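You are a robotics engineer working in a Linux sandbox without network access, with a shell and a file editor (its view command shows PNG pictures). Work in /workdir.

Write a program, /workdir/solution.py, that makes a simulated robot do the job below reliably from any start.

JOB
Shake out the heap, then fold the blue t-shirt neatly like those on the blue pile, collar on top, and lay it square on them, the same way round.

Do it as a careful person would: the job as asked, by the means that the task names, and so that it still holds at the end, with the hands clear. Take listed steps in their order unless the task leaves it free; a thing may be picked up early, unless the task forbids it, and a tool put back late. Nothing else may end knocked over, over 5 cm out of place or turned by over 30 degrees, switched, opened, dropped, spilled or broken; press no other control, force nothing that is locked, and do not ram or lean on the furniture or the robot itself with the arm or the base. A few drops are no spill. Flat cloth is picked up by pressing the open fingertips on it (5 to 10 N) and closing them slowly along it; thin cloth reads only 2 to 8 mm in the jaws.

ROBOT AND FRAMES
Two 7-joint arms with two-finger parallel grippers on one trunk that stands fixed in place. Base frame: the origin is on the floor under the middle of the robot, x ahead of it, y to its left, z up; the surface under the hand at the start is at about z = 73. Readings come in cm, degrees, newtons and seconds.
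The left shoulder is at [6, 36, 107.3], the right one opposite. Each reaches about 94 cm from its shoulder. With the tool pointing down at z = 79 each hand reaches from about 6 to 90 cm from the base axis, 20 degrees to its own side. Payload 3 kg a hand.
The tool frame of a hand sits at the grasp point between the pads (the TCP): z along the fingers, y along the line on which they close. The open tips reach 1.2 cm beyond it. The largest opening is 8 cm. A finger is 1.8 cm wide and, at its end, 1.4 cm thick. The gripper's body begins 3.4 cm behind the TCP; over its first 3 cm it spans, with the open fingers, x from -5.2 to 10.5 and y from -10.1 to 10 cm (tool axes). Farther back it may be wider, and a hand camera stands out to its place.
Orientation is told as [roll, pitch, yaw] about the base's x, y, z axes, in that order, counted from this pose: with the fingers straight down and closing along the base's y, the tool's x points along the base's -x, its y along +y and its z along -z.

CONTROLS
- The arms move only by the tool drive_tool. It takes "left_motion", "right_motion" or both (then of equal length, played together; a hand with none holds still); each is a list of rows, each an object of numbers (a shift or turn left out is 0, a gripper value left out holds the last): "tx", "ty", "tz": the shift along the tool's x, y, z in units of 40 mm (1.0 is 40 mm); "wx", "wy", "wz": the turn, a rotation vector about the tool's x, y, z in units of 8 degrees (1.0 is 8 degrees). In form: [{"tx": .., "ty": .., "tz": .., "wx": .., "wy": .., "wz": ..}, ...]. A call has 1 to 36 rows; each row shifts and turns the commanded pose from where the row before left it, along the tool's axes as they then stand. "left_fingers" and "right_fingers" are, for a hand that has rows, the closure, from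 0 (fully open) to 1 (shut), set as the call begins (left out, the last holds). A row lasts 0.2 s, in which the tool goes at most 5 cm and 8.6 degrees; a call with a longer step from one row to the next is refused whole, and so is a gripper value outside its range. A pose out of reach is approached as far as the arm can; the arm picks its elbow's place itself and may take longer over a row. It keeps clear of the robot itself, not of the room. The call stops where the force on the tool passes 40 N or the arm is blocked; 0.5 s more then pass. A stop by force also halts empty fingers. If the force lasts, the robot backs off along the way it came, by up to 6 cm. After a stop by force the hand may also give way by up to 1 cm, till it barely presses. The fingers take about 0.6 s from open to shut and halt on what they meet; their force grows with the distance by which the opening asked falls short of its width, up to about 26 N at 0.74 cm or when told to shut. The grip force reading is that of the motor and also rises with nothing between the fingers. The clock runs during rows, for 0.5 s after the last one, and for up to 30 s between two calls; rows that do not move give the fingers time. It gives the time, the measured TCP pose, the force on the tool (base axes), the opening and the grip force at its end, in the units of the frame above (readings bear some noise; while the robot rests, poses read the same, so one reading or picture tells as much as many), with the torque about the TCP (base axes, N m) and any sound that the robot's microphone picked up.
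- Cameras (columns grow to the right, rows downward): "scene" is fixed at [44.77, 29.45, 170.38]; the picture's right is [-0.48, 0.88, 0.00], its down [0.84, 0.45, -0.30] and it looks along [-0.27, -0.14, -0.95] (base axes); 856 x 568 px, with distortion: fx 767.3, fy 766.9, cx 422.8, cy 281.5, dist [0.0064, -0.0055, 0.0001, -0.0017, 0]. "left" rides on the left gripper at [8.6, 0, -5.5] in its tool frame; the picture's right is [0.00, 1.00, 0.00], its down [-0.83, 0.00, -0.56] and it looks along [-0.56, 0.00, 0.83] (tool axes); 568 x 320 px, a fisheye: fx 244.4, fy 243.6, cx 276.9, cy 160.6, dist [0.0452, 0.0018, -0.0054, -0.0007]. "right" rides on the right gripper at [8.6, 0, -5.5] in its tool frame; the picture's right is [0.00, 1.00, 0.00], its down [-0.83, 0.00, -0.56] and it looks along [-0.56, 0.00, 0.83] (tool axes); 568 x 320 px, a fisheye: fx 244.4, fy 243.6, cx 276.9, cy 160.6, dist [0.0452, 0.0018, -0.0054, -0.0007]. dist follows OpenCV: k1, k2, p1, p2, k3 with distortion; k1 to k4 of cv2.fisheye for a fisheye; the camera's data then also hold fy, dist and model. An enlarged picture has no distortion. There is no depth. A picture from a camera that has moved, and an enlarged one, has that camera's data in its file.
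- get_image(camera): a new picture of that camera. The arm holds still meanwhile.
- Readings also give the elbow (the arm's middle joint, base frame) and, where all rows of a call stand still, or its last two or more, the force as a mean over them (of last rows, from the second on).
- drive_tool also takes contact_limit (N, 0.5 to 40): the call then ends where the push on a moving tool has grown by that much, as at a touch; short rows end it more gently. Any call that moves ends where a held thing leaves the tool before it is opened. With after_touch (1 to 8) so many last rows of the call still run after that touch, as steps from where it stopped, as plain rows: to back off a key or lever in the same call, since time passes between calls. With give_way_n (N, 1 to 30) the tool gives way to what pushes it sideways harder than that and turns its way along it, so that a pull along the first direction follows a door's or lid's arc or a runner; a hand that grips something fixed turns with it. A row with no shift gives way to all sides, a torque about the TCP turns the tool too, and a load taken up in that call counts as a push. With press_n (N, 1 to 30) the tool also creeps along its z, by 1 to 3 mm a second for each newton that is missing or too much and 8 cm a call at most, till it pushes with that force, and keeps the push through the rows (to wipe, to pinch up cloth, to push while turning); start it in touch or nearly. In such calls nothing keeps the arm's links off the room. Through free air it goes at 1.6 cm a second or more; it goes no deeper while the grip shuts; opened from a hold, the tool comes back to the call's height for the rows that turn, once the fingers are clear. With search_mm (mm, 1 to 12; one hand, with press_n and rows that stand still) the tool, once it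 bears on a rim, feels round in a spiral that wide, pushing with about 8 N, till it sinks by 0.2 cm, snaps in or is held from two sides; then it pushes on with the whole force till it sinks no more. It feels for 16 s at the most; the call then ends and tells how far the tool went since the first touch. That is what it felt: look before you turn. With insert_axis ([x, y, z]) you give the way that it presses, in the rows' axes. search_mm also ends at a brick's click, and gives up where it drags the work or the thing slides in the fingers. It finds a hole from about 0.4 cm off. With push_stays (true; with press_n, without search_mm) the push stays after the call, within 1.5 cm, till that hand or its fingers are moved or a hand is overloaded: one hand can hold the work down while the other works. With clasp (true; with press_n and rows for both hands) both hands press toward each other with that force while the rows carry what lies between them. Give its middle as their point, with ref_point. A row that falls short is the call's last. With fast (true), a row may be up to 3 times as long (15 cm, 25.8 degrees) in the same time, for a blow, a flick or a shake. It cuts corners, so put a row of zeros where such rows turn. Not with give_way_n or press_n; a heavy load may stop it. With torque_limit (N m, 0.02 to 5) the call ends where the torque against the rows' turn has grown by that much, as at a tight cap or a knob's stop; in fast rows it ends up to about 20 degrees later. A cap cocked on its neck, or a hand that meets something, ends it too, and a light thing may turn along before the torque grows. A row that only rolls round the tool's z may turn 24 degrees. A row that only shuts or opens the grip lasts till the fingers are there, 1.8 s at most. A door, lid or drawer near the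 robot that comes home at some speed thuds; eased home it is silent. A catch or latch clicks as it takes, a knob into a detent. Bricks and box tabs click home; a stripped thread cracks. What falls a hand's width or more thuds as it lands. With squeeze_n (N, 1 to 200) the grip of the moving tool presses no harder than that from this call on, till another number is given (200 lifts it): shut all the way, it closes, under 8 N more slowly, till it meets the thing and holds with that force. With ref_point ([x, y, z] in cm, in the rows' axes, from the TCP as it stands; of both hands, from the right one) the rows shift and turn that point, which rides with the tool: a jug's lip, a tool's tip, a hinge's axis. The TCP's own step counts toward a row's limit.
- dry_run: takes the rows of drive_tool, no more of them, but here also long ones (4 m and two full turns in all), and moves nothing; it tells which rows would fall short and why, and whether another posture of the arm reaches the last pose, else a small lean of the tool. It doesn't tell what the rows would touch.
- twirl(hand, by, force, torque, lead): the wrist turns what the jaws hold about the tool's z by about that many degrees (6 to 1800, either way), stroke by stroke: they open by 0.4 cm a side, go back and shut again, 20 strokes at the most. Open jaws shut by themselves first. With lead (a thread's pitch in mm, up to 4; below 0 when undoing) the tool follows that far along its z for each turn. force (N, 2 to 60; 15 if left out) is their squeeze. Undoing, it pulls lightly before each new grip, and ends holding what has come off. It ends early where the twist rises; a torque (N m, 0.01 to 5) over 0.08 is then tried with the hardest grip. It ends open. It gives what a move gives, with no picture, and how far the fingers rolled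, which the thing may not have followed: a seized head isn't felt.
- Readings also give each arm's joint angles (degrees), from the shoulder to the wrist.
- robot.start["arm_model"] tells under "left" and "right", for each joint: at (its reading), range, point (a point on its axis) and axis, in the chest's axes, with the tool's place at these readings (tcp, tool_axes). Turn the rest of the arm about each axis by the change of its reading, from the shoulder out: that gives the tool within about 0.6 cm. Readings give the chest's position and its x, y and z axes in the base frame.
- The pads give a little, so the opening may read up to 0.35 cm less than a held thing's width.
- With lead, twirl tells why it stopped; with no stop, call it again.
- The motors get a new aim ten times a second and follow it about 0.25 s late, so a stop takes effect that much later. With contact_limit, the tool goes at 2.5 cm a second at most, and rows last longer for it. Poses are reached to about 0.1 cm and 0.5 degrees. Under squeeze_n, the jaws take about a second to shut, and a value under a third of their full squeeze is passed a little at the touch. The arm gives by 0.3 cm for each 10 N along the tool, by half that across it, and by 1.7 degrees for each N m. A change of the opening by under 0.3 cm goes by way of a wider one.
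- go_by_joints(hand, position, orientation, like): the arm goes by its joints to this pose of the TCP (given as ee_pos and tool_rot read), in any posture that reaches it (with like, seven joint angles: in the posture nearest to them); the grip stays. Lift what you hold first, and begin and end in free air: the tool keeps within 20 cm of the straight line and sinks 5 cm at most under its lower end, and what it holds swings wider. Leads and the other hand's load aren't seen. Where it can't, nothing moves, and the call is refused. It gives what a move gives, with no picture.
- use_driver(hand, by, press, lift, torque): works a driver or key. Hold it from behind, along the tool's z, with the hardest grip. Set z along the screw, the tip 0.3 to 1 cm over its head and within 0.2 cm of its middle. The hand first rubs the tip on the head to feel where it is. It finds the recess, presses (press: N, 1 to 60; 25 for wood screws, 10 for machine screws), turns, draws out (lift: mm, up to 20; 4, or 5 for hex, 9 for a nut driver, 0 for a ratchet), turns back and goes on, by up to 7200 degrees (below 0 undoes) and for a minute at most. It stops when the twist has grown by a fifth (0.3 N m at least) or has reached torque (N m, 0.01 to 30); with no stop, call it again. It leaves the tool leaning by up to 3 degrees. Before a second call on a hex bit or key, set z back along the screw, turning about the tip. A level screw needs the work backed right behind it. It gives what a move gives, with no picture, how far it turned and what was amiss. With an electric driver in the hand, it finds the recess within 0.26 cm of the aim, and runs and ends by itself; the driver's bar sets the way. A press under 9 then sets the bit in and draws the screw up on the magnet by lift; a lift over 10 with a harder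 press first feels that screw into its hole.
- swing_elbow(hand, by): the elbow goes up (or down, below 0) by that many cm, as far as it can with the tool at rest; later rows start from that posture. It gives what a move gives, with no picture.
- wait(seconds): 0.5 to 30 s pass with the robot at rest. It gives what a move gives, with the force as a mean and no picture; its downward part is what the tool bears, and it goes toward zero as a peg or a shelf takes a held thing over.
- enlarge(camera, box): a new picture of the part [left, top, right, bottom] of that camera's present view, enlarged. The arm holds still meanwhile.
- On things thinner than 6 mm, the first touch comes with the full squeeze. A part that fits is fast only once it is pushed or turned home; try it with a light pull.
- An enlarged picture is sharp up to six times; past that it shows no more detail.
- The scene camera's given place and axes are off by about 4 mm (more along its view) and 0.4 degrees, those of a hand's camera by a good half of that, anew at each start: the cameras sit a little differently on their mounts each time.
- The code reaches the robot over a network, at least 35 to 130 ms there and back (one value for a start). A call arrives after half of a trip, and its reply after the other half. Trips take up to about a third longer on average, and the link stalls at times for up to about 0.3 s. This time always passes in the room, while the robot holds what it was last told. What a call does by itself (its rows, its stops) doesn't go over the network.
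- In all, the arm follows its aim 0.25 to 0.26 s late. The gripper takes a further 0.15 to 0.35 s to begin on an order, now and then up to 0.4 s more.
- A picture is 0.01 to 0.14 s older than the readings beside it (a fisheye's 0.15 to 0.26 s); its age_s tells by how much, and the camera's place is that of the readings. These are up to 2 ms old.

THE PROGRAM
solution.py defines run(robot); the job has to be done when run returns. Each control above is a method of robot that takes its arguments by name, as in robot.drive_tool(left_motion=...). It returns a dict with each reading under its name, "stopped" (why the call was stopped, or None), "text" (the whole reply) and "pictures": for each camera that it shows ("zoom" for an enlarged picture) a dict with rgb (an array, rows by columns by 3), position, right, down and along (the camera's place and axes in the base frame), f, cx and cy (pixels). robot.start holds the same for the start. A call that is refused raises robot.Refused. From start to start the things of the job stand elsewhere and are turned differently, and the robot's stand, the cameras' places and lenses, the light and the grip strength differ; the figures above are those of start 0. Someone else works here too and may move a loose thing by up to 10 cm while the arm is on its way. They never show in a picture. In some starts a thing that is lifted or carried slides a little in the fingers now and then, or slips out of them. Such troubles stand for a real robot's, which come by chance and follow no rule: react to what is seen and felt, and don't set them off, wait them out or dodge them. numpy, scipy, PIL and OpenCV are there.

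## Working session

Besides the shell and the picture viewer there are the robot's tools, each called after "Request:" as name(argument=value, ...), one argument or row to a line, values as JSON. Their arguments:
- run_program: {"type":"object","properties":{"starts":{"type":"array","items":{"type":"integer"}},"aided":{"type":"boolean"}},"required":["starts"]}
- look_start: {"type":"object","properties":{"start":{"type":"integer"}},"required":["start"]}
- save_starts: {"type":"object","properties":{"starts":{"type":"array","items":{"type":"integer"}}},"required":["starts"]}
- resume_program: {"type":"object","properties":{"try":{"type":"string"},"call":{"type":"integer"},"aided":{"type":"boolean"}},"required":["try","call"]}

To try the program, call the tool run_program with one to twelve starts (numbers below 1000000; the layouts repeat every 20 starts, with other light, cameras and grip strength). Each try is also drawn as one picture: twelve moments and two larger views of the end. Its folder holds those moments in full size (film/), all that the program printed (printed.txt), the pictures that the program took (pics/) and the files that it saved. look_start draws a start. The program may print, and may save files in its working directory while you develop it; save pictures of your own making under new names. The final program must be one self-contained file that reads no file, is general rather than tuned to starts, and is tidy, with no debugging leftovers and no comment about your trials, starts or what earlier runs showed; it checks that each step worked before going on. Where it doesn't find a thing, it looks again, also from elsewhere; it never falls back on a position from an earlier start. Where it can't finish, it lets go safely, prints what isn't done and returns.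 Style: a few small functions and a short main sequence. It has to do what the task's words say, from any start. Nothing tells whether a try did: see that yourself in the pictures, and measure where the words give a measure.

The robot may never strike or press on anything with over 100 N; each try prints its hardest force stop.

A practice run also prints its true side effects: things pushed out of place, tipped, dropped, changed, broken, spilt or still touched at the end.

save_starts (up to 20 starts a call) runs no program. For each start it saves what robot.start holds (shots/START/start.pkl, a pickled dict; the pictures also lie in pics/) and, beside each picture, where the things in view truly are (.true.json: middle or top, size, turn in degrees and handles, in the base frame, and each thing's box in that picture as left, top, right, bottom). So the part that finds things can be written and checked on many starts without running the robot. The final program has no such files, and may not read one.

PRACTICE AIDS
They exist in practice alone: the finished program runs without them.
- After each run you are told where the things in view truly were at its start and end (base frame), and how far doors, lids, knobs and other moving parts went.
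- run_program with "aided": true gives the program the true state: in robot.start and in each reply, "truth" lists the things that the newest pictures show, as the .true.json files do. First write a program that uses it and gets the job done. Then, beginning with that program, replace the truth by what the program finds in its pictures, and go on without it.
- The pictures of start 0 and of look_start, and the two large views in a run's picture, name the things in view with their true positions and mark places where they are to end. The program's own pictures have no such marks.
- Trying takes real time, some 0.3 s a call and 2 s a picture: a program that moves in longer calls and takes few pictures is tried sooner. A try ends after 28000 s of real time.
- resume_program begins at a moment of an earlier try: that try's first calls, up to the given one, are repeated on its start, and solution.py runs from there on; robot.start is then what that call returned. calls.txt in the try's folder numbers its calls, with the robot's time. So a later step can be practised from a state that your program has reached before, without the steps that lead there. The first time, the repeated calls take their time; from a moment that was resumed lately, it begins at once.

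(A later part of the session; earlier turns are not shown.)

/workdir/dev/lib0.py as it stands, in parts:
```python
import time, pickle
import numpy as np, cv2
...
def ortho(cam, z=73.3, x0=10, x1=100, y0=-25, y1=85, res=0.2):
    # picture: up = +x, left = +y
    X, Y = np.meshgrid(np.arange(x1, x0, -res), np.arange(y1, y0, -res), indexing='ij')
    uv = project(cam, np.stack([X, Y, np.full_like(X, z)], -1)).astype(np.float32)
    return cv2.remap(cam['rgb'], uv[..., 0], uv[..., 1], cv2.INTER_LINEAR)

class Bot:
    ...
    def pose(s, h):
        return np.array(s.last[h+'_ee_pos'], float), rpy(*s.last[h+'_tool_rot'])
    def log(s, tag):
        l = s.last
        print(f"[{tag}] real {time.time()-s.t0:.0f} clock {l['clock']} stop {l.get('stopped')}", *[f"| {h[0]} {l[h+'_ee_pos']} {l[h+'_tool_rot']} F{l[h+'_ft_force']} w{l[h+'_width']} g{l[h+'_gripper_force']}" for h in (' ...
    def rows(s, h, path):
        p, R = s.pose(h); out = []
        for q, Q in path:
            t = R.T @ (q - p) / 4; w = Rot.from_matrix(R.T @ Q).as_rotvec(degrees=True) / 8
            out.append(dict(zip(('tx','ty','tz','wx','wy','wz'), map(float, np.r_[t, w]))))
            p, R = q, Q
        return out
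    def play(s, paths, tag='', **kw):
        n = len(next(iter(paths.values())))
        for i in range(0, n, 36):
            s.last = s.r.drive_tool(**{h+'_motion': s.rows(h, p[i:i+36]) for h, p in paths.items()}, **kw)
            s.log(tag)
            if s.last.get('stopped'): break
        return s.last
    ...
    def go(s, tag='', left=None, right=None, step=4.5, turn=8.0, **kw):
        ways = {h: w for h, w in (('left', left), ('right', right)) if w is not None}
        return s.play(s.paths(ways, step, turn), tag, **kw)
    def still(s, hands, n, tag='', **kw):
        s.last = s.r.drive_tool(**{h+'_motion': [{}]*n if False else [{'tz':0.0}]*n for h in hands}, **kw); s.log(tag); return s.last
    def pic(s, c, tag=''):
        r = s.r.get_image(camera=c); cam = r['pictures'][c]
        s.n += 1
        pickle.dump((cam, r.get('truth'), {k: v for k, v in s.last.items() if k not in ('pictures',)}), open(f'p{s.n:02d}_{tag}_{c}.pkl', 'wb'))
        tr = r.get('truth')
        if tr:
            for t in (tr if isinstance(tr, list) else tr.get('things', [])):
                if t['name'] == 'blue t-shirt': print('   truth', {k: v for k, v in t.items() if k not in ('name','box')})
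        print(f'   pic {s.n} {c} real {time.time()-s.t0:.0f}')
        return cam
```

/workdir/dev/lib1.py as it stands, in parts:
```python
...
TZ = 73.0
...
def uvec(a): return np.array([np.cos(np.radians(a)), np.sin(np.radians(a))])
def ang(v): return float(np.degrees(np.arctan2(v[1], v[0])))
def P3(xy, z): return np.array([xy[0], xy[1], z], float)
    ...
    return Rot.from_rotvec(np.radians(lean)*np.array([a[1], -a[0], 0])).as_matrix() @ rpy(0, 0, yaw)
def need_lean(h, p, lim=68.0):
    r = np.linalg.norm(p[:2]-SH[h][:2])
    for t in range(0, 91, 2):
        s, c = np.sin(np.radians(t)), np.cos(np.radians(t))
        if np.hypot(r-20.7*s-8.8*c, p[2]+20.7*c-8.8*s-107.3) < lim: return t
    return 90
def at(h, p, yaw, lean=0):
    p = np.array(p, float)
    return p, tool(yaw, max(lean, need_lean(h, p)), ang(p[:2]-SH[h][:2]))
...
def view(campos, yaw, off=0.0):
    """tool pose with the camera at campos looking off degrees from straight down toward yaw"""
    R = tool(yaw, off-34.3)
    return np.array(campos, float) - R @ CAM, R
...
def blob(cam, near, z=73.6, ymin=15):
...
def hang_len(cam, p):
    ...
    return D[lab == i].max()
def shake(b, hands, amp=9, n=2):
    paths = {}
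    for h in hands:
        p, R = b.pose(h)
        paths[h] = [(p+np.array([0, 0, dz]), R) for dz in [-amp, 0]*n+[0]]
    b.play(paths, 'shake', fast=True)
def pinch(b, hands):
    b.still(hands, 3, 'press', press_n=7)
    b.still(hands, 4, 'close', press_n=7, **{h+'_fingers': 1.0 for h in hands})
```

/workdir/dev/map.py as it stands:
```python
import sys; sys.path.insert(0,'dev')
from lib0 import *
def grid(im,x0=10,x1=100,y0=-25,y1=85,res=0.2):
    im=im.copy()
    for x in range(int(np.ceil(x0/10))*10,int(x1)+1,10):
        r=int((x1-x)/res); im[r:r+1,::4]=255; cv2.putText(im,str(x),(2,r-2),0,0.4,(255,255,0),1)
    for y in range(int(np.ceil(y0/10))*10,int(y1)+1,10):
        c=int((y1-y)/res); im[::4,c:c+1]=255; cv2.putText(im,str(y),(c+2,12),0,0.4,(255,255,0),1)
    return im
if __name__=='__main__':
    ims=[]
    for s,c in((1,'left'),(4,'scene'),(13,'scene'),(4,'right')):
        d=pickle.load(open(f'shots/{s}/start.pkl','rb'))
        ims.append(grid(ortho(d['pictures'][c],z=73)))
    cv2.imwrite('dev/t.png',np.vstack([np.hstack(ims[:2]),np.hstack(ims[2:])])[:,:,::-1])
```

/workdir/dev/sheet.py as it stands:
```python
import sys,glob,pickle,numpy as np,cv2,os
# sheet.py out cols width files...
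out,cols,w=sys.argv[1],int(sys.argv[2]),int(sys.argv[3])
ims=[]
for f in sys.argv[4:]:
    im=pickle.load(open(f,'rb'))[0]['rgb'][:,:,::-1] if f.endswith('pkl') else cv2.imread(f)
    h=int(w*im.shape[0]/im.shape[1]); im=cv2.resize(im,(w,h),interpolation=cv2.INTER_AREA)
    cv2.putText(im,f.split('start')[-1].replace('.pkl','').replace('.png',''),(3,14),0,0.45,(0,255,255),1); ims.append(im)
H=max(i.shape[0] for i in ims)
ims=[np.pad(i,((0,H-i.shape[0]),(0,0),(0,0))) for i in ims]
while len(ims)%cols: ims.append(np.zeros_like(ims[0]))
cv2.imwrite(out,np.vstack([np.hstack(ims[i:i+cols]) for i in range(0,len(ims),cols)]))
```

```bash
cd /workdir; python3 - <<'E'
s=open('dev/lib0.py').read()
a=s.index("    def log(s, tag):"); b=s.index("    def rows(s")
s=s[:a]+'''    def log(s, tag):
        l = s.last
        notes = [x for x in l['text'].split('\\n') if not re.match(r'(clock|left_|right_|chest|left joints|right joints|stops so|hardest)', x)]
        say(f"[{tag}] {time.time()-s.t0:.0f}r {l['clock']}s", *[f"|{h[0]} {np.round(l[h+'_ee_pos'],1).tolist()} {np.round(l[h+'_tool_rot']).astype(int).tolist()} F{l[h+'_ft_force']} w{l[h+'_width']}".replace(', ', ',') for h in s.used], *notes)
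'''+s[b:]
s=s.replace("import time, pickle","import time, pickle, re\ndef say(*a):\n    with open('log.txt', 'a') as f: print(*a, file=f)")
s=s.replace("            s.log(tag)\n","            s.used = list(paths); s.log(tag)\n").replace("**kw); s.log(tag)","**kw); s.used = hands; s.log(tag)")
s=s.replace("print('   truth', {k: v for k, v in t.items() if k not in ('name','box')})","say('   truth', s.n, c, t['own_corners'], t['neck'], t['lies_open'])").replace("        print(f'   pic {s.n} {c} real {time.time()-s.t0:.0f}')\n","")
open('dev/lib0.py','w').write(s)
s=open('dev/lib1.py').read()
s=s.replace("[-amp, 0]*n+[0]","[-amp, -amp, 0, 0]*n")
s=s.replace("def shake(b, hands, amp=9, n=2)","def shake(b, hands, amp=14, n=2)")
s+='''
def tip_of(pts, a, inset=2.0):
    s = pts @ a; tip = pts[s < s.min()+0.5].mean(0)
    tip = pts[np.argmin(np.linalg.norm(pts-tip, axis=1))]
    near = pts[np.linalg.norm(pts-tip, axis=1) < 6]; d = near.mean(0)-tip; d /= np.linalg.norm(d)
    return tip+inset*d, ang(d)
def wrap(a, mid=0.0, period=360.0): return (a-mid+period/2) % period - period/2 + mid
'''
open('dev/lib1.py','w').write(s)
E
cat > dev/e4.py <<'E'
def run(robot):
    b = Bot(robot)
    side = view((38, -16, 101), 75, 72)
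    b.go('look', left=[view((42, 30, 118), 0, 0)], right=[side])
    pts = blob(b.pic('left', 'heap'), np.array([35, 28]), 75)
    c = pts.mean(0); ok = pts[pts[:, 0] > 36]
    far = ok[np.argmax(np.linalg.norm(ok-c, axis=1))]
    g, yaw = tip_of(pts, (c-far)/np.linalg.norm(c-far))
    for it in range(3):
        yaw = wrap(yaw, -60, 180)
        b.go('totip', left=[at('left', P3(g, 88), yaw), at('left', P3(g, 75.0), yaw)], right=[side]*2, left_fingers=0.0)
        pinch(b, ['left'])
        b.go('lift', left=[at('left', (47, 28, 105), -70), at('left', (47, 28, 139), -90)])
        shake(b, ['left'])
        L = hang_len(b.pic('right', 'hang'), b.pose('left')[0]); say('hang', L); print('hang', L)
        a = uvec(75); t = np.array([44., 18.])
        done = it > 0 and L > 50 or it == 2
        way = [at('left', P3(t+a*4, TZ+L+1), -100), at('left', P3(t+a*14, TZ+L-7), -105), at('left', P3(t+a*32, TZ+max(L-22, 10)), -105)]
        if done: break
        b.go('lay', left=way+[at('left', P3(t+a*36, TZ+12), -105)], step=4)
        b.go('look', left=[view((48, 36, 115), -60, 0)], left_fingers=0.0)
        pts = blob(b.pic('left', 'line'), t+a*20)
        g, yaw = tip_of(pts, a)
    b.go('lay', left=way, right=[side, view((40, -5, 104), 75, 45), view((42, 12, 108), 75, 15)], step=4)
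    g, yaw = tip_of(blob(b.pic('right', 'tip'), t+a*15), a); say('tip', g, yaw)
    yaw = wrap(yaw, 75, 180)
    b.go('totip', right=[at('right', P3(g, 84), yaw), at('right', P3(g, 75.0), yaw)])
    pinch(b, ['right'])
    m = np.array([60., 36.]); u = uvec(90); z = 120; w = L/2-2
    b.go('spread', left=[(None, None), at('left', P3(m+u*w, z), -90, 0)], right=[at('right', P3(g, 95), 80), at('right', P3(m-u*w, z), 90, 0)])
    shake(b, ['left', 'right'], 10, 1)
    b.pic('left', 'two'); b.pic('right', 'two'); b.pic('scene', 'two')
    def both(x, z, w): return at('left', (x, 41+w, z), -90), at('right', (x, 41-w, z), 90)
    ws = [both(66, 112, w), both(52, 96, w), both(38, 82, min(w, 25)), both(33, 77, min(w, 22))]
    b.go('laytwo', left=[x[0] for x in ws], right=[x[1] for x in ws], step=4)
    b.go('open', left=[at('left', (35, 60, 90), -90), view((50, 42, 122), -90, 0)], right=[at('right', (35, 17, 90), 90), side], left_fingers=0.0, right_fingers=0.0)
    b.pic('left', 'laid'); b.pic('scene', 'laid')
E
cat dev/lib0.py dev/lib1.py dev/e4.py > solution.py
```

```text
(no output)
```

Request:
run_program(
  starts=[0,1,5,12,4,7],
  aided=true,
)

```text
start 0: the program ran to its end; ended at 84 s after 40 calls; force stops 1, the hardest at 40 N; side effects: none; picture: runs/005_start0/film.png
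truly, at the start (base frame, cm): blue t-shirt middle [35.0, 26.0, 76.5], its own corners (two of the hem, then the upper outer ends) [[34.3, 21.8, 73.1], [32.3, 26.9, 73.2], [34.3, 37.0, 73.2], [40.7, 22.2, 73.1]], the middle of its top edge [34.8, 28.0, 79.5], 18% lying open; folded blue t-shirt middle [45.0, -0.4, 76.1], turned -70.0 degrees; folded blue t-shirt middle [45.8, 0.6, 74.0], turned -73.0 degrees; brass hasp pin middle [48.1, 67.0, 73.9], turned -90.0 degrees; cedar flag case middle [46.0, 81.8, 75.5], turned -90.0 degrees; blue star banner middle [82.9, 24.8, 75.1], its own corners [[81.7, 33.5, 73.1], [74.0, 24.7, 73.9], [91.1, 19.5, 73.1], [81.6, 32.8, 74.2]], 25% lying open
truly, at the end (base frame, cm): blue t-shirt middle [51.6, 64.0, 75.3], its own corners (two of the hem, then the upper outer ends) [[59.2, 61.3, 73.8], [58.5, 58.0, 73.2], [65.9, 58.8, 73.8], [34.2, 60.8, 73.5]], the middle of its top edge [44.6, 56.0, 73.2], 30% lying open; folded blue t-shirt middle [45.0, -0.4, 76.1], turned -70.0 degrees; folded blue t-shirt middle [45.8, 0.6, 74.0], turned -73.0 degrees
truly, parts that move: cedar case lid turns from 0 (shut) to 100 (open) degrees: 100 at the start, 100 to 100 on the way, 100 at the end
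hang 36.5
hang 46.75
hang 45.0

start 1: the program ran to its end; ended at 91 s after 40 calls; force stops 0; side effects: none; picture: runs/005_start1/film.png
truly, at the start (base frame, cm): blue t-shirt middle [35.0, 28.0, 76.5], its own corners (two of the hem, then the upper outer ends) [[35.7, 32.2, 73.1], [37.7, 27.1, 73.2], [35.7, 17.0, 73.2], [29.3, 31.8, 73.1]], the middle of its top edge [35.2, 26.0, 79.5], 18% lying open; folded blue t-shirt middle [47.2, 5.3, 76.1], turned -93.0 degrees; folded blue t-shirt middle [48.2, 5.3, 74.0], turned -96.0 degrees; brass hasp pin middle [48.1, 67.0, 73.9], turned -90.0 degrees
truly, at the end (base frame, cm): blue t-shirt middle [38.6, 42.6, 74.1], its own corners (two of the hem, then the upper outer ends) [[36.4, 23.8, 73.1], [36.3, 25.7, 73.1], [36.5, 48.7, 75.0], [55.5, 50.6, 73.4]], the middle of its top edge [35.6, 58.8, 74.6], 48% lying open; folded blue t-shirt middle [47.2, 5.3, 76.1], turned -93.0 degrees; folded blue t-shirt middle [48.2, 5.3, 74.0], turned -96.0 degrees
truly, parts that move: cedar case lid turns from 0 (shut) to 100 (open) degrees: 100 at the start, 100 to 100 on the way, 100 at the end
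hang 41.5
hang 45.0
hang 41.25

start 5: the program ran to its end; ended at 83 s after 40 calls; force stops 1, the hardest at 40 N; side effects: none; picture: runs/005_start5/film.png
truly, at the start (base frame, cm): blue t-shirt middle [34.6, 25.4, 76.3], its own corners (two of the hem, then the upper outer ends) [[42.6, 26.2, 73.1], [35.4, 25.1, 73.1], [29.8, 35.2, 73.1], [40.2, 18.1, 73.1]], the middle of its top edge [26.1, 27.7, 73.5], 20% lying open; folded blue t-shirt middle [43.6, -0.3, 76.1], turned -70.0 degrees; folded blue t-shirt middle [44.5, 0.6, 74.0], turned -73.0 degrees; brass hasp pin middle [48.1, 67.0, 73.9], turned -90.0 degrees
truly, at the end (base frame, cm): blue t-shirt middle [36.2, 38.2, 74.0], its own corners (two of the hem, then the upper outer ends) [[32.5, 65.5, 73.6], [49.4, 51.4, 73.2], [42.6, 17.9, 74.1], [45.4, 39.5, 73.1]], the middle of its top edge [31.0, 20.1, 75.1], 42% lying open; folded blue t-shirt middle [43.6, -0.3, 76.1], turned -70.0 degrees; folded blue t-shirt middle [44.5, 0.6, 74.0], turned -73.0 degrees
truly, parts that move: cedar case lid turns from 0 (shut) to 100 (open) degrees: 100 at the start, 100 to 100 on the way, 100 at the end
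hang 39.25
hang 46.0
hang 45.75

start 12: the program ran to its end; ended at 66 s after 31 calls; force stops 0; side effects: none; picture: runs/005_start12/film.png
truly, at the start (base frame, cm): blue t-shirt middle [35.4, 28.7, 76.3], its own corners (two of the hem, then the upper outer ends) [[27.4, 27.8, 73.1], [34.5, 28.9, 73.1], [40.2, 18.8, 73.1], [29.8, 35.9, 73.1]], the middle of its top edge [43.9, 26.3, 73.5], 19% lying open; folded blue t-shirt middle [50.6, 1.2, 76.1], turned -88.0 degrees; folded blue t-shirt middle [51.6, 1.7, 74.0], turned -90.0 degrees; brass hasp pin middle [48.1, 67.0, 73.9], turned -90.0 degrees; blue star banner middle [82.9, 24.8, 75.1], its own corners [[81.7, 33.5, 73.1], [74.0, 24.7, 73.9], [91.1, 19.5, 73.1], [81.6, 32.8, 74.2]], 25% lying open
truly, at the end (base frame, cm): blue t-shirt middle [40.9, 42.4, 73.8], its own corners (two of the hem, then the upper outer ends) [[46.9, 37.7, 73.2], [30.1, 18.4, 73.2], [55.5, 29.8, 73.1], [30.8, 67.2, 75.4]], the middle of its top edge [53.1, 54.6, 73.2], 63% lying open; folded blue t-shirt middle [50.6, 1.2, 76.1], turned -88.0 degrees; folded blue t-shirt middle [51.6, 1.7, 74.0], turned -90.0 degrees
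truly, parts that move: cedar case lid turns from 0 (shut) to 100 (open) degrees: 100 at the start, 100 to 100 on the way, 100 at the end
hang 37.25
hang 50.25

start 4: the program ran to its end; ended at 84 s after 40 calls; force stops 1, the hardest at 40 N; side effects: none; picture: runs/005_start4/film.png
truly, at the start (base frame, cm): blue t-shirt middle [35.0, 26.0, 76.5], its own corners (two of the hem, then the upper outer ends) [[34.3, 21.8, 73.1], [32.3, 26.9, 73.2], [34.3, 37.0, 73.2], [40.7, 22.2, 73.1]], the middle of its top edge [34.7, 28.0, 79.5], 18% lying open; brass hasp pin middle [48.1, 67.0, 73.9], turned -90.0 degrees; folded blue t-shirt middle [54.0, -2.7, 76.1], turned -88.0 degrees; folded blue t-shirt middle [55.0, -2.3, 74.0], turned -91.0 degrees; cedar flag case middle [46.0, 81.8, 75.5], turned -90.0 degrees
truly, at the end (base frame, cm): blue t-shirt middle [47.6, 25.5, 74.6], its own corners (two of the hem, then the upper outer ends) [[58.1, 29.1, 73.2], [63.7, 33.8, 73.2], [44.0, 21.0, 73.2], [38.3, 15.7, 74.7]], the middle of its top edge [28.8, 25.4, 73.6], 33% lying open; folded blue t-shirt middle [54.0, -2.7, 76.1], turned -88.0 degrees; folded blue t-shirt middle [55.0, -2.3, 74.0], turned -91.0 degrees
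truly, parts that move: cedar case lid turns from 0 (shut) to 100 (open) degrees: 100 at the start, 100 to 100 on the way, 100 at the end
hang 35.75
hang 46.0
hang 42.5

start 7: the program ran to its end; ended at 80 s after 40 calls; force stops 2, the hardest at 40 N; side effects: none; picture: runs/005_start7/film.png
truly, at the start (base frame, cm): blue t-shirt middle [34.6, 25.3, 76.3], its own corners (two of the hem, then the upper outer ends) [[42.6, 26.2, 73.1], [35.5, 25.1, 73.1], [29.8, 35.2, 73.1], [40.2, 18.1, 73.1]], the middle of its top edge [26.1, 27.7, 73.5], 20% lying open; folded blue t-shirt middle [41.2, 0.3, 76.1], turned -102.0 degrees; folded blue t-shirt middle [42.2, 0.1, 74.0], turned -104.0 degrees; brass hasp pin middle [48.1, 67.0, 73.9], turned -90.0 degrees; cedar flag case middle [46.0, 81.8, 75.5], turned -90.0 degrees
truly, at the end (base frame, cm): blue t-shirt middle [35.7, 38.3, 74.4], its own corners (two of the hem, then the upper outer ends) [[35.1, 66.0, 74.0], [49.0, 49.2, 73.2], [33.7, 20.4, 73.6], [43.9, 35.7, 73.4]], the middle of its top edge [28.6, 23.1, 73.2], 38% lying open; folded blue t-shirt middle [41.2, 0.3, 76.1], turned -102.0 degrees; folded blue t-shirt middle [42.2, 0.1, 74.0], turned -104.0 degrees
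truly, parts that move: cedar case lid turns from 0 (shut) to 100 (open) degrees: 100 at the start, 100 to 100 on the way, 100 at the end
hang 38.75
hang 49.5
hang 46.25
```

```bash
cd /workdir; cat runs/005_start0/log.txt | cut -c1-260
```

```text
[look] 3r 2.8s |l [45.9,30.1,108.8] [0,34,0] F[-0.5,0.1,0.7] w7.99 |r [40.6,-6.1,101.9] [0,-38,75] F[0.6,0.6,0.8] w8.02
   truth 1 left [[34.3, 21.8, 73.1], [32.3, 26.9, 73.2], [34.3, 37.0, 73.2], [40.7, 22.2, 73.1]] [34.8, 28.0, 79.5] 0.18
[totip] 11r 5.4s |l [42.8,22.1,74.9] [0,0,-36] F[-0.2,-0.3,1.6] w7.99 |r [40.7,-6.3,101.9] [0,-38,75] F[0.2,0.1,-1.0] w8.02
[press] 20r 6.7s |l [42.9,22.1,74.5] [0,0,-36] F[-2.2,-0.5,7.0] w7.98
[close] 61r 10.6s |l [42.9,22.0,74.5] [0,0,-36] F[-0.3,-1.1,8.5] w0.73
[lift] 103r 14.2s |l [46.8,28.2,138.6] [0,0,-90] F[-0.6,0.0,-1.6] w0.63
[shake] 132r 17.0s |l [46.7,28.2,138.9] [0,0,-90] F[-0.5,0.6,-0.7] w0.63
   truth 2 right [[53.2, 33.4, 114.8], [45.5, 30.8, 102.4], [41.3, 33.4, 106.0], [46.2, 30.1, 137.8]] [51.3, 34.2, 128.4] 0.1
hang 36.5
[lay] 179r 21.7s |l [53.4,53.0,84.8] [0,0,-105] F[-0.1,-0.3,-0.5] w0.63
[look] 193r 23.7s |l [50.0,32.6,105.6] [0,34,-60] F[0.2,0.7,-0.2] w8.02
   truth 3 left [[55.2, 36.8, 74.0], [43.9, 28.8, 73.4], [42.1, 34.8, 73.6], [53.3, 49.3, 75.8]] [56.9, 55.2, 73.2] 0.3
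[totip] 199r 26.3s |l [43.7,30.0,75.0] [0,0,-99] F[-0.3,-0.5,0.7] w8.02 |r [40.6,-6.2,101.9] [0,-38,75] F[0.5,0.2,0.6] w8.02
[press] 205r 27.5s |l [43.8,30.1,74.4] [0,0,-99] F[-0.1,-0.1,4.0] w8.0
[close] 254r 33.6s |l [43.8,30.1,74.4] [0,0,-99] F[-2.4,-0.1,11.6] w0.4
[lift] 284r 37.2s |l [47.0,28.4,138.8] [0,0,-90] F[-0.2,0.0,-0.5] w0.37
[shake] 301r 40.0s |l [47.1,28.1,138.9] [0,0,-90] F[-0.4,-0.6,-0.2] w0.37
   truth 4 right [[52.8, 26.5, 115.1], [47.0, 28.0, 140.3], [41.8, 25.5, 105.7], [43.2, 36.3, 91.6]] [48.5, 26.2, 95.9] 0.11
hang 46.75
[lay] 333r 44.4s |l [53.4,53.1,84.9] [0,0,-105] F[-1.2,0.1,0.8] w0.38
[look] 344r 46.6s |l [49.9,32.6,105.6] [1,34,-59] F[0.4,0.4,-0.9] w7.99
   truth 5 left [[56.0, 52.1, 73.1], [53.6, 47.5, 77.9], [45.1, 33.2, 76.6], [42.3, 30.3, 73.1]] [48.5, 23.7, 74.4] 0.33
[totip] 351r 49.6s |l [44.0,24.1,75.1] [0,0,-116] F[0.1,0.1,0.3] w7.99 |r [40.6,-6.2,101.9] [0,-38,75] F[-0.9,-0.4,1.1] w8.02
[press] 358r 50.8s |l [44.0,24.1,74.5] [0,0,-116] F[-0.8,0.0,3.3] w7.98
[close] 394r 54.9s |l [44.1,24.0,74.5] [0,0,-116] F[1.1,0.2,6.9] w0.44
[lift] 431r 58.5s |l [47.3,27.9,138.8] [0,0,-90] F[-0.2,-0.4,-0.2] w0.42
[shake] 452r 61.3s |l [47.1,27.9,138.9] [0,0,-90] F[-0.5,0.6,-0.5] w0.42
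   truth 6 right [[44.4, 27.5, 106.7], [45.2, 30.8, 94.0], [48.7, 27.2, 101.1], [45.5, 28.7, 135.0]] [45.1, 25.3, 126.1] 0.11
hang 45.0
[lay] 491r 65.9s |l [52.3,48.7,95.8] [0,0,-105] F[-0.8,0.3,0.1] w0.42 |r [43.6,18.1,100.0] [0,19,75] F[-0.7,0.1,-0.2] w8.02
   truth 7 right [[43.0, 38.4, 74.4], [44.7, 25.3, 73.1], [49.2, 25.5, 74.7], [51.1, 49.7, 91.8]] [47.7, 45.9, 84.3] 0.24
tip [45.66779136 25.00192623] 64.28495485146847
[totip] 507r 67.9s |r [45.6,24.9,74.9] [0,0,64] F[-0.6,1.3,-0.1] w8.02
[press] 517r 69.0s |r [45.6,24.9,74.2] [0,0,64] F[-1.5,-3.2,4.6] w8.01
[close] 526r 70.1s |r [45.7,24.9,74.2] [0,0,64] F[-2.2,-2.5,3.7] w6.56 stopped in row 1 (right hand): the force on the tool passed its limit at 40 N (the readings are from after the stop); the commanded pose is now the measured one
[spread] 554r 73.8s |l [59.9,56.8,119.9] [0,0,-90] F[0.6,-0.2,-0.2] w0.42 |r [60.0,15.4,120.0] [-12,-11,91] F[0.0,-0.1,0.5] w6.55
[shake] 570r 75.9s |l [59.9,56.5,120.1] [0,0,-90] F[-0.3,0.2,-0.5] w0.42 |r [60.1,15.5,120.1] [-12,-11,91] F[0.5,-0.3,-0.1] w6.55
   truth 8 left [[56.5, 55.7, 87.8], [58.8, 58.0, 75.7], [62.0, 54.9, 82.3], [58.5, 57.3, 115.9]] [57.8, 53.7, 107.2] 0.12
   truth 9 right [[56.5, 55.6, 87.9], [58.7, 57.9, 75.7], [61.9, 54.8, 82.3], [58.5, 57.3, 115.9]] [57.8, 53.7, 107.2] 0.12
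   truth 10 scene [[56.5, 55.5, 87.9], [58.5, 57.7, 75.7], [61.9, 54.7, 82.3], [58.5, 57.3, 115.9]] [57.8, 53.7, 107.2] 0.12
[laytwo] 602r 79.9s |l [33.0,61.5,76.9] [0,0,-90] F[0.6,-0.6,0.6] w0.42 |r [33.1,20.3,76.8] [0,0,90] F[0.1,-0.2,0.4] w6.55
[open] 614r 83.6s |l [49.8,38.2,112.5] [0,34,-90] F[-0.2,0.2,0.0] w7.99 |r [40.7,-5.9,102.0] [0,-38,75] F[-0.3,-0.5,-0.7] w7.94
   truth 11 left [[59.2, 61.3, 73.8], [58.5, 58.0, 73.2], [65.9, 58.8, 73.8], [34.2, 60.8, 73.5]] [44.6, 56.0, 73.2] 0.3
   truth 12 scene [[59.2, 61.3, 73.8], [58.5, 58.0, 73.2], [65.9, 58.8, 73.8], [34.2, 60.8, 73.5]] [44.6, 56.0, 73.2] 0.3
```

```bash
cd /workdir; grep -h -B2 'stopped in' runs/005_*/log.txt | cut -c1-150; grep -h -e '\[close' -e '\[press' runs/005_start{1,12}/log.txt | cut -c1-150; python3 dev/sheet.py dev/t.png 4 400 runs/005_start12/p*{hang,tip,two,laid}*{left,right}.pkl runs/005_start12/p*line* runs/005_start{1,5,7}/p*{tip,laid}*{left,right}.pkl 2>&1 | tail -1; ls runs/005_start12
```

```text
[totip] 507r 67.9s |r [45.6,24.9,74.9] [0,0,64] F[-0.6,1.3,-0.1] w8.02
[press] 517r 69.0s |r [45.6,24.9,74.2] [0,0,64] F[-1.5,-3.2,4.6] w8.01
[close] 526r 70.1s |r [45.7,24.9,74.2] [0,0,64] F[-2.2,-2.5,3.7] w6.56 stopped in row 1 (right hand): the force on the tool passed its limit at 40 N (
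--
[totip] 389r 49.1s |l [51.7,24.6,74.7] [0,0,-82] F[0.4,0.2,0.8] w8.01 |r [40.6,-6.2,102.0] [0,-38,76] F[-0.9,-0.1,-0.1] w8.01
[press] 396r 50.3s |l [51.7,24.6,74.2] [0,0,-82] F[-1.6,1.8,9.1] w7.99
[close] 401r 51.4s |l [51.7,24.6,74.2] [0,0,-82] F[-1.3,-2.4,3.2] w7.35 stopped in row 1 (left hand): the force on the tool passed its limit at 40 N (
--
[totip] 202r 26.7s |l [48.8,25.1,75.0] [-1,0,-101] F[1.0,0.5,0.8] w7.95 |r [40.6,-6.2,102.0] [0,-38,75] F[-0.1,0.1,0.3] w8.0
[press] 210r 27.8s |l [48.9,25.1,74.2] [0,0,-101] F[-0.4,0.1,2.4] w7.96
[close] 225r 29.5s |l [49.0,25.1,74.3] [0,0,-100] F[-0.7,1.0,-0.1] w1.17 stopped in row 1 (left hand): the force on the tool passed its limit at 40 N 
--
[totip] 209r 27.5s |l [46.2,25.5,75.1] [0,0,-105] F[-0.4,-1.1,0.6] w7.97 |r [40.7,-6.2,101.9] [0,-38,75] F[0.3,-0.3,-0.8] w8.01
[press] 210r 28.7s |l [46.2,25.5,74.4] [0,0,-105] F[0.3,0.6,1.0] w7.97
[close] 223r 30.5s |l [46.3,25.5,74.2] [0,0,-105] F[-2.0,0.2,4.6] w0.37 stopped in row 1 (left hand): the force on the tool passed its limit at 40 N (
--
[totip] 465r 64.1s |r [51.5,23.8,75.0] [0,0,101] F[-0.1,0.5,0.6] w8.01
[press] 478r 65.3s |r [51.6,23.8,74.2] [0,0,101] F[-1.0,-1.2,4.4] w8.01
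[close] 489r 66.5s |r [51.6,23.7,74.2] [0,0,101] F[-0.5,-2.5,7.1] w2.85 stopped in row 1 (right hand): the force on the tool passed its limit at 40 N 
[press] 21r 8.3s |l [37.2,19.3,74.5] [1,0,-64] F[-1.6,0.4,5.6] w7.98
[close] 82r 14.6s |l [37.2,19.3,74.5] [0,0,-64] F[0.2,0.2,7.2] w0.72
[press] 228r 32.9s |l [45.7,21.9,74.4] [0,0,-106] F[-0.7,0.2,2.4] w8.01
[close] 250r 35.8s |l [45.7,21.9,74.4] [0,0,-106] F[0.5,0.5,6.7] w0.44
[press] 365r 53.5s |l [52.2,23.1,74.4] [0,0,-110] F[1.0,0.1,3.8] w7.98
[close] 406r 57.9s |l [52.2,23.1,74.4] [0,0,-110] F[-0.7,0.7,6.0] w0.41
[press] 526r 72.0s |r [49.2,30.5,74.7] [-1,-10,67] F[0.1,-1.9,6.4] w7.99
[close] 577r 78.3s |r [49.2,30.5,74.6] [-2,-10,68] F[0.6,-0.6,6.8] w0.71
[press] 21r 7.6s |l [39.4,19.9,74.6] [0,0,-73] F[0.5,0.5,3.0] w7.98
[close] 57r 11.2s |l [39.4,19.8,74.6] [0,0,-73] F[-0.9,0.8,6.5] w0.77
[press] 202r 29.1s |l [36.9,31.4,74.6] [0,0,-118] F[0.0,-0.9,0.5] w8.01
[close] 257r 35.3s |l [37.0,31.4,74.4] [0,0,-118] F[0.3,-2.0,13.0] w0.46
[press] 359r 49.0s |r [40.8,23.4,74.3] [0,0,56] F[0.0,0.8,0.1] w7.98
[close] 386r 52.6s |r [40.8,23.6,74.2] [0,0,56] F[1.1,1.9,7.3] w0.39
FileNotFoundError: [Errno 2] No such file or directory: 'runs/005_start12/p*hang*left.pkl'
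calls.txt
film
film.png
log.txt
p01_heap_left.pkl
p02_hang_right.pkl
p03_line_left.pkl
p04_hang_right.pkl
p05_tip_right.pkl
p06_two_left.pkl
p07_two_right.pkl
p08_two_scene.pkl
p09_laid_left.pkl
p10_laid_scene.pkl
pics
printed.txt
solution.py
```

```bash
cd /workdir; python3 dev/sheet.py dev/t.png 4 400 runs/005_start12/p0{2,3,4,5,6,7,8,9}*.pkl runs/005_start{1,5}/p*{04,06,07,11}*.pkl
```

```text
(no output)
```

View /workdir/dev/t.png

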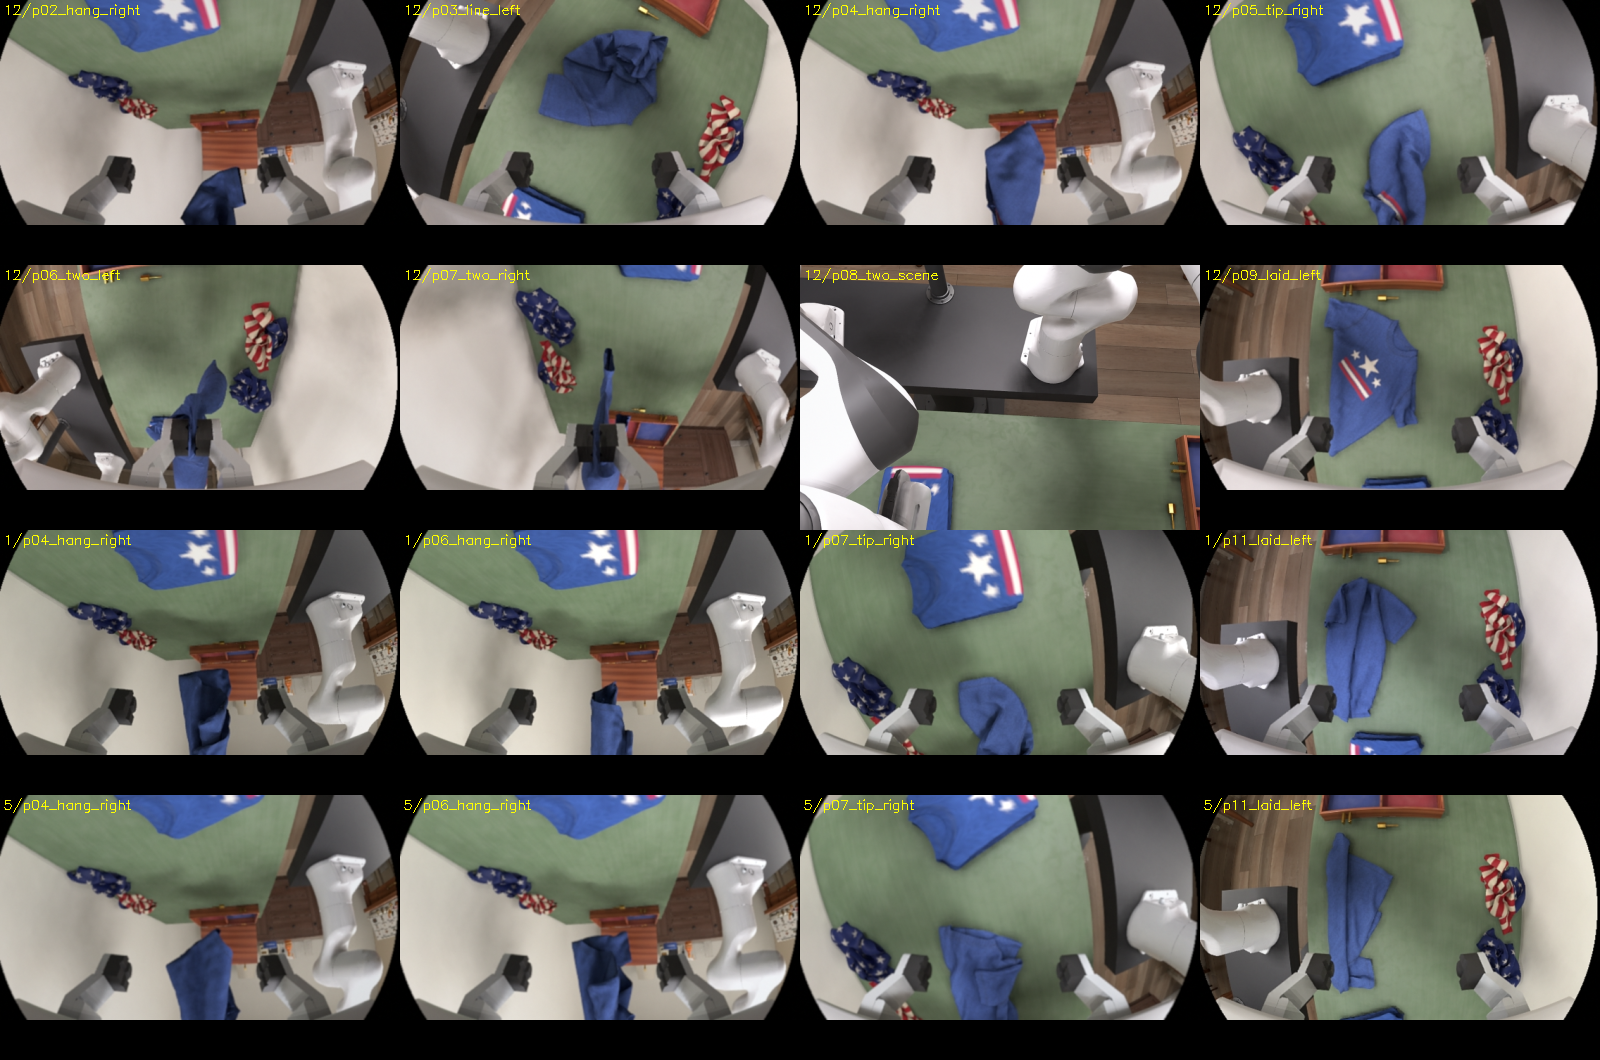

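```bash
cd /workdir; cat > dev/orth.py <<'E'
import sys; sys.path.insert(0,'dev')
from lib0 import *
from map import grid
# orth.py cols res files
cols,res=int(sys.argv[1]),float(sys.argv[2]); ims=[]
B=dict(x0=18,x1=80,y0=8,y1=74,res=res)
for f in sys.argv[3:]:
    c,t,l=pickle.load(open(f,'rb'))
    im=ortho(c,z=73.4,**B); im=np.clip(im*(125/np.median(im[...,1][im[...,1]>0]+1.)),0,255).astype(np.uint8); im=grid(im,**B)
    for th in t or []:
        if th['name']=='blue t-shirt':
            for k,p in zip('HhSsN',th['own_corners']+[th['neck']]):
                q=(int((74-p[1])/res),int((80-p[0])/res)); cv2.circle(im,q,2,(255,0,0),-1); cv2.putText(im,k,(q[0]+3,q[1]),0,0.45,(255,160,0),1)
    cv2.putText(im,f.split('runs/')[-1].replace('_start','/').replace('.pkl',''),(20,im.shape[0]-5),0,0.45,(0,255,255),1); ims.append(im)
while len(ims)%cols: ims.append(np.zeros_like(ims[0]))
cv2.imwrite('dev/t.png',np.vstack([np.hstack(ims[i:i+cols]) for i in range(0,len(ims),cols)])[:,:,::-1])
E
python3 dev/orth.py 2 0.1 runs/005_start12/p09*.pkl runs/005_start1/p11*.pkl; grep -h truth runs/005_start12/log.txt
```

```text
   truth 1 left [[27.4, 27.8, 73.1], [34.5, 28.9, 73.1], [40.2, 18.8, 73.1], [29.8, 35.9, 73.1]] [43.9, 26.3, 73.5] 0.19
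   truth 2 right [[49.8, 26.5, 124.5], [47.1, 26.4, 130.8], [47.2, 26.6, 138.1], [40.3, 30.7, 101.4]] [51.2, 26.4, 119.6] 0.11
   truth 3 left [[53.5, 46.8, 74.6], [51.2, 48.0, 75.3], [52.5, 48.2, 76.5], [38.0, 28.9, 73.6]] [59.2, 43.1, 73.2] 0.38
   truth 4 right [[49.6, 37.9, 106.8], [41.1, 28.8, 89.7], [49.4, 35.1, 93.0], [46.5, 27.0, 138.8]] [48.7, 25.8, 115.5] 0.11
   truth 5 right [[51.0, 46.3, 73.1], [39.4, 22.6, 73.2], [50.6, 31.1, 73.8], [52.3, 46.9, 99.9]] [50.9, 42.3, 78.5] 0.25
   truth 6 left [[57.2, 33.7, 101.3], [60.0, 11.8, 118.9], [62.2, 24.8, 91.0], [60.5, 57.6, 120.0]] [62.5, 49.5, 98.8] 0.18
   truth 7 right [[56.4, 33.7, 101.6], [60.0, 11.8, 118.9], [62.0, 24.8, 91.0], [60.5, 57.6, 120.1]] [62.6, 49.5, 98.8] 0.2
   truth 8 scene [[56.0, 33.7, 101.6], [60.0, 11.8, 118.9], [61.6, 24.7, 91.1], [60.5, 57.7, 120.0]] [62.8, 49.5, 98.8] 0.2
   truth 9 left [[46.9, 37.7, 73.2], [30.1, 18.4, 73.2], [55.5, 29.8, 73.1], [30.8, 67.2, 75.4]] [53.1, 54.6, 73.2] 0.63
   truth 10 scene [[46.9, 37.7, 73.2], [30.1, 18.4, 73.2], [55.5, 29.8, 73.1], [30.8, 67.2, 75.4]] [53.1, 54.6, 73.2] 0.63
```

View /workdir/dev/t.png

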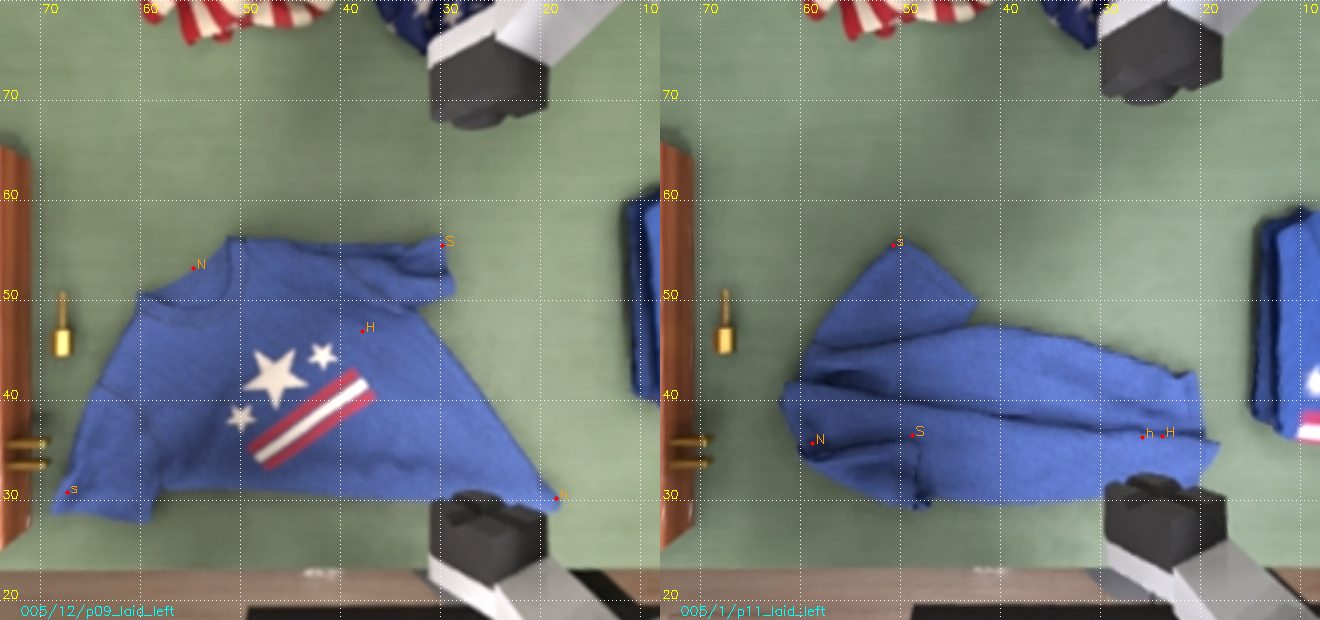

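```bash
cd /workdir; cat >> dev/lib1.py <<'E'
def truth(b):
    r = b.r.get_image(camera='left')
    t = [t for t in r['truth'] if t['name'] == 'blue t-shirt'][0]
    return np.array(t['own_corners']+[t['neck']])
SIDE = view((38, -16, 101), 75, 72)
def overview(b, tag, both=False):
    b.go('view', left=[view((46, 38, 122), 0, 0)], **({'right': [SIDE]} if both else {}))
    return b.pic('left', tag)
def take(b, grips, gap=4.5, force=6, z0=75.2, squeeze=None):
    """grips: hand -> (xy, yaw)"""
    f = {h+'_fingers': 1-gap/8 for h in grips}
    b.go('to', **{h: [at(h, P3(g, 84), y), at(h, P3(g, z0), y)] for h, (g, y) in grips.items()}, **f)
    b.still(list(grips), 3, 'press', press_n=force)
    b.still(list(grips), 4, 'close', press_n=force, **{h+'_fingers': 1.0 for h in grips})
E
sed -i 's/def need_lean(h, p, lim=68.0)/def need_lean(h, p, lim=69.5)/' dev/lib1.py
cat > dev/e5.py <<'E'
def run(robot):
    b = Bot(robot)
    take(b, {'right': ((54.5, 31.3), 55), 'left': ((34.5, 65), -60)})
    ax = -18; a = uvec(ax); u = uvec(ax+90); c = np.array([31., 42.])
    def both(s, z, w=20.5, sh=0):
        m = c+a*s-u*sh
        return at('left', P3(m+u*w, z), ax-90), at('right', P3(m-u*w, z), ax+90)
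    def two(tag, ws, **kw): b.go(tag, left=[x[0] for x in ws], right=[x[1] for x in ws], **kw)
    two('lift', [both(15, 95, 19), both(30, 122)])
    shake(b, ['left', 'right'], 8, 1)
    b.pic('left', 'two'); b.pic('scene', 'two')
    two('lay', [both(42, 116), both(40, 111), both(30, 104), both(8, 83), both(0, 75.5)], step=3.5)
    b.still(['left', 'right'], 2, 'open', left_fingers=0.55, right_fingers=0.55)
    two('up', [both(-1, 86)])
    overview(b, 'flat', True)
    r = robot.enlarge(camera='left', box=[130, 10, 430, 310]); pickle.dump((r['pictures']['zoom'], r.get('truth'), None), open('zoom.pkl', 'wb'))
    print({k: v for k, v in r['pictures']['zoom'].items() if k != 'rgb'}, r['pictures']['zoom']['rgb'].shape)
E
cat dev/lib0.py dev/lib1.py dev/e5.py > solution.py; tail -2 runs/005_start12/calls.txt
```

```text
30 66.2 s get_image
31 66.3 s get_image
```

Request:
resume_program(
  try="005_start12",
  call=31,
  aided=true,
)

```text
start 12: the program ran to its end; ended at 94 s after 13 calls; force stops 0; side effects: none; picture: runs/006_start12/film.png
truly, at the start (base frame, cm): blue t-shirt middle [35.4, 28.7, 76.3], its own corners (two of the hem, then the upper outer ends) [[27.4, 27.8, 73.1], [34.5, 28.9, 73.1], [40.2, 18.8, 73.1], [29.8, 35.9, 73.1]], the middle of its top edge [43.9, 26.3, 73.5], 19% lying open; folded blue t-shirt middle [50.6, 1.2, 76.1], turned -88.0 degrees; folded blue t-shirt middle [51.6, 1.7, 74.0], turned -90.0 degrees; brass hasp pin middle [48.1, 67.0, 73.9], turned -90.0 degrees; blue star banner middle [82.9, 24.8, 75.1], its own corners [[81.7, 33.5, 73.1], [74.0, 24.7, 73.9], [91.1, 19.5, 73.1], [81.6, 32.8, 74.2]], 25% lying open
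truly, at the end (base frame, cm): blue t-shirt middle [37.1, 36.7, 73.6], its own corners (two of the hem, then the upper outer ends) [[59.9, 42.5, 73.2], [49.2, 14.3, 74.1], [23.4, 20.3, 73.9], [36.1, 62.8, 74.8]], the middle of its top edge [38.9, 39.0, 73.6], 69% lying open; folded blue t-shirt middle [50.6, 1.2, 76.1], turned -88.0 degrees; folded blue t-shirt middle [51.6, 1.7, 74.0], turned -90.0 degrees
truly, parts that move: cedar case lid turns from 0 (shut) to 100 (open) degrees: 100 at the start, 100 to 100 on the way, 100 at the end
{'position': array([ 45.81,  37.99, 122.17]), 'right': array([-0.003 ,  1.    , -0.0025]), 'down': array([ 1.e+00,  3.e-03, -4.e-04]), 'along': array([-4.0e-04, -2.5e-03, -1.0e+00]), 'f': 354.8, 'cx': 276.2, 'cy': 285.4, 'age_s': 0.241} (568, 568, 3)
```

```bash
cd /workdir; d=$(ls -d runs/* | tail -1); cut -c1-260 $d/log.txt; python3 dev/orth.py 2 0.1 $d/p03*.pkl $d/zoom.pkl
```

```text
[to] 6r 70.1s |l [34.8,64.1,75.0] [0,0,-60] F[0.8,0.1,-0.9] w4.48 |r [55.0,31.5,75.3] [0,-20,55] F[0.8,-0.1,-0.2] w4.49
[press] 11r 71.3s |r [55.2,31.7,74.8] [0,-20,55] F[-0.4,-0.4,2.5] w4.49 |l [34.8,64.1,74.5] [0,0,-60] F[0.1,-0.1,2.5] w4.48
[close] 30r 75.0s |r [55.3,31.9,74.8] [0,-20,55] F[-0.6,0.3,5.4] w0.36 |l [34.8,64.1,74.5] [0,0,-60] F[-1.4,-0.8,6.0] w0.35
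[lift] 54r 78.4s |l [65.5,51.8,121.9] [0,0,-108] F[-0.8,-2.0,0.0] w0.33 |r [53.0,13.2,121.5] [0,0,72] F[0.4,1.8,-1.0] w0.36
[shake] 62r 79.8s |l [65.6,52.1,121.9] [0,0,-108] F[-1.1,-2.7,-0.1] w0.33 |r [53.0,13.1,121.0] [0,0,72] F[1.1,2.0,0.8] w0.36
   truth 1 left [[62.2, 42.5, 90.5], [51.9, 15.6, 92.4], [52.5, 11.5, 120.1], [64.6, 56.8, 121.7]] [64.2, 33.2, 113.2] 0.18
   truth 2 scene [[62.3, 42.5, 90.4], [51.9, 15.7, 92.3], [52.5, 11.5, 120.0], [64.6, 56.8, 121.6]] [64.2, 33.3, 113.1] 0.18
[lay] 98r 85.2s |l [37.3,61.8,75.6] [0,0,-108] F[-1.4,-2.2,0.4] w0.34 |r [24.4,22.4,76.2] [0,0,72] F[1.4,2.7,0.9] w0.36
[open] 109r 87.4s |l [37.4,61.8,75.7] [0,0,-108] F[-0.1,0.5,0.0] w3.64 |r [24.4,22.3,76.2] [0,0,72] F[0.3,0.4,-0.6] w3.58
[up] 116r 89.0s |l [36.3,62.0,85.8] [0,0,-108] F[0.2,0.1,-0.2] w3.64 |r [23.8,22.8,85.9] [0,0,72] F[0.0,0.5,0.0] w3.58
[view] 119r 93.4s |l [49.9,38.0,112.8] [0,34,0] F[0.0,0.2,-0.8] w3.64 |r [40.5,-6.0,102.1] [0,-38,75] F[0.1,-0.4,0.2] w3.58
   truth 3 left [[59.9, 42.5, 73.2], [49.2, 14.3, 74.1], [23.4, 20.3, 73.9], [36.1, 62.8, 74.8]] [38.9, 39.0, 73.6] 0.69
```

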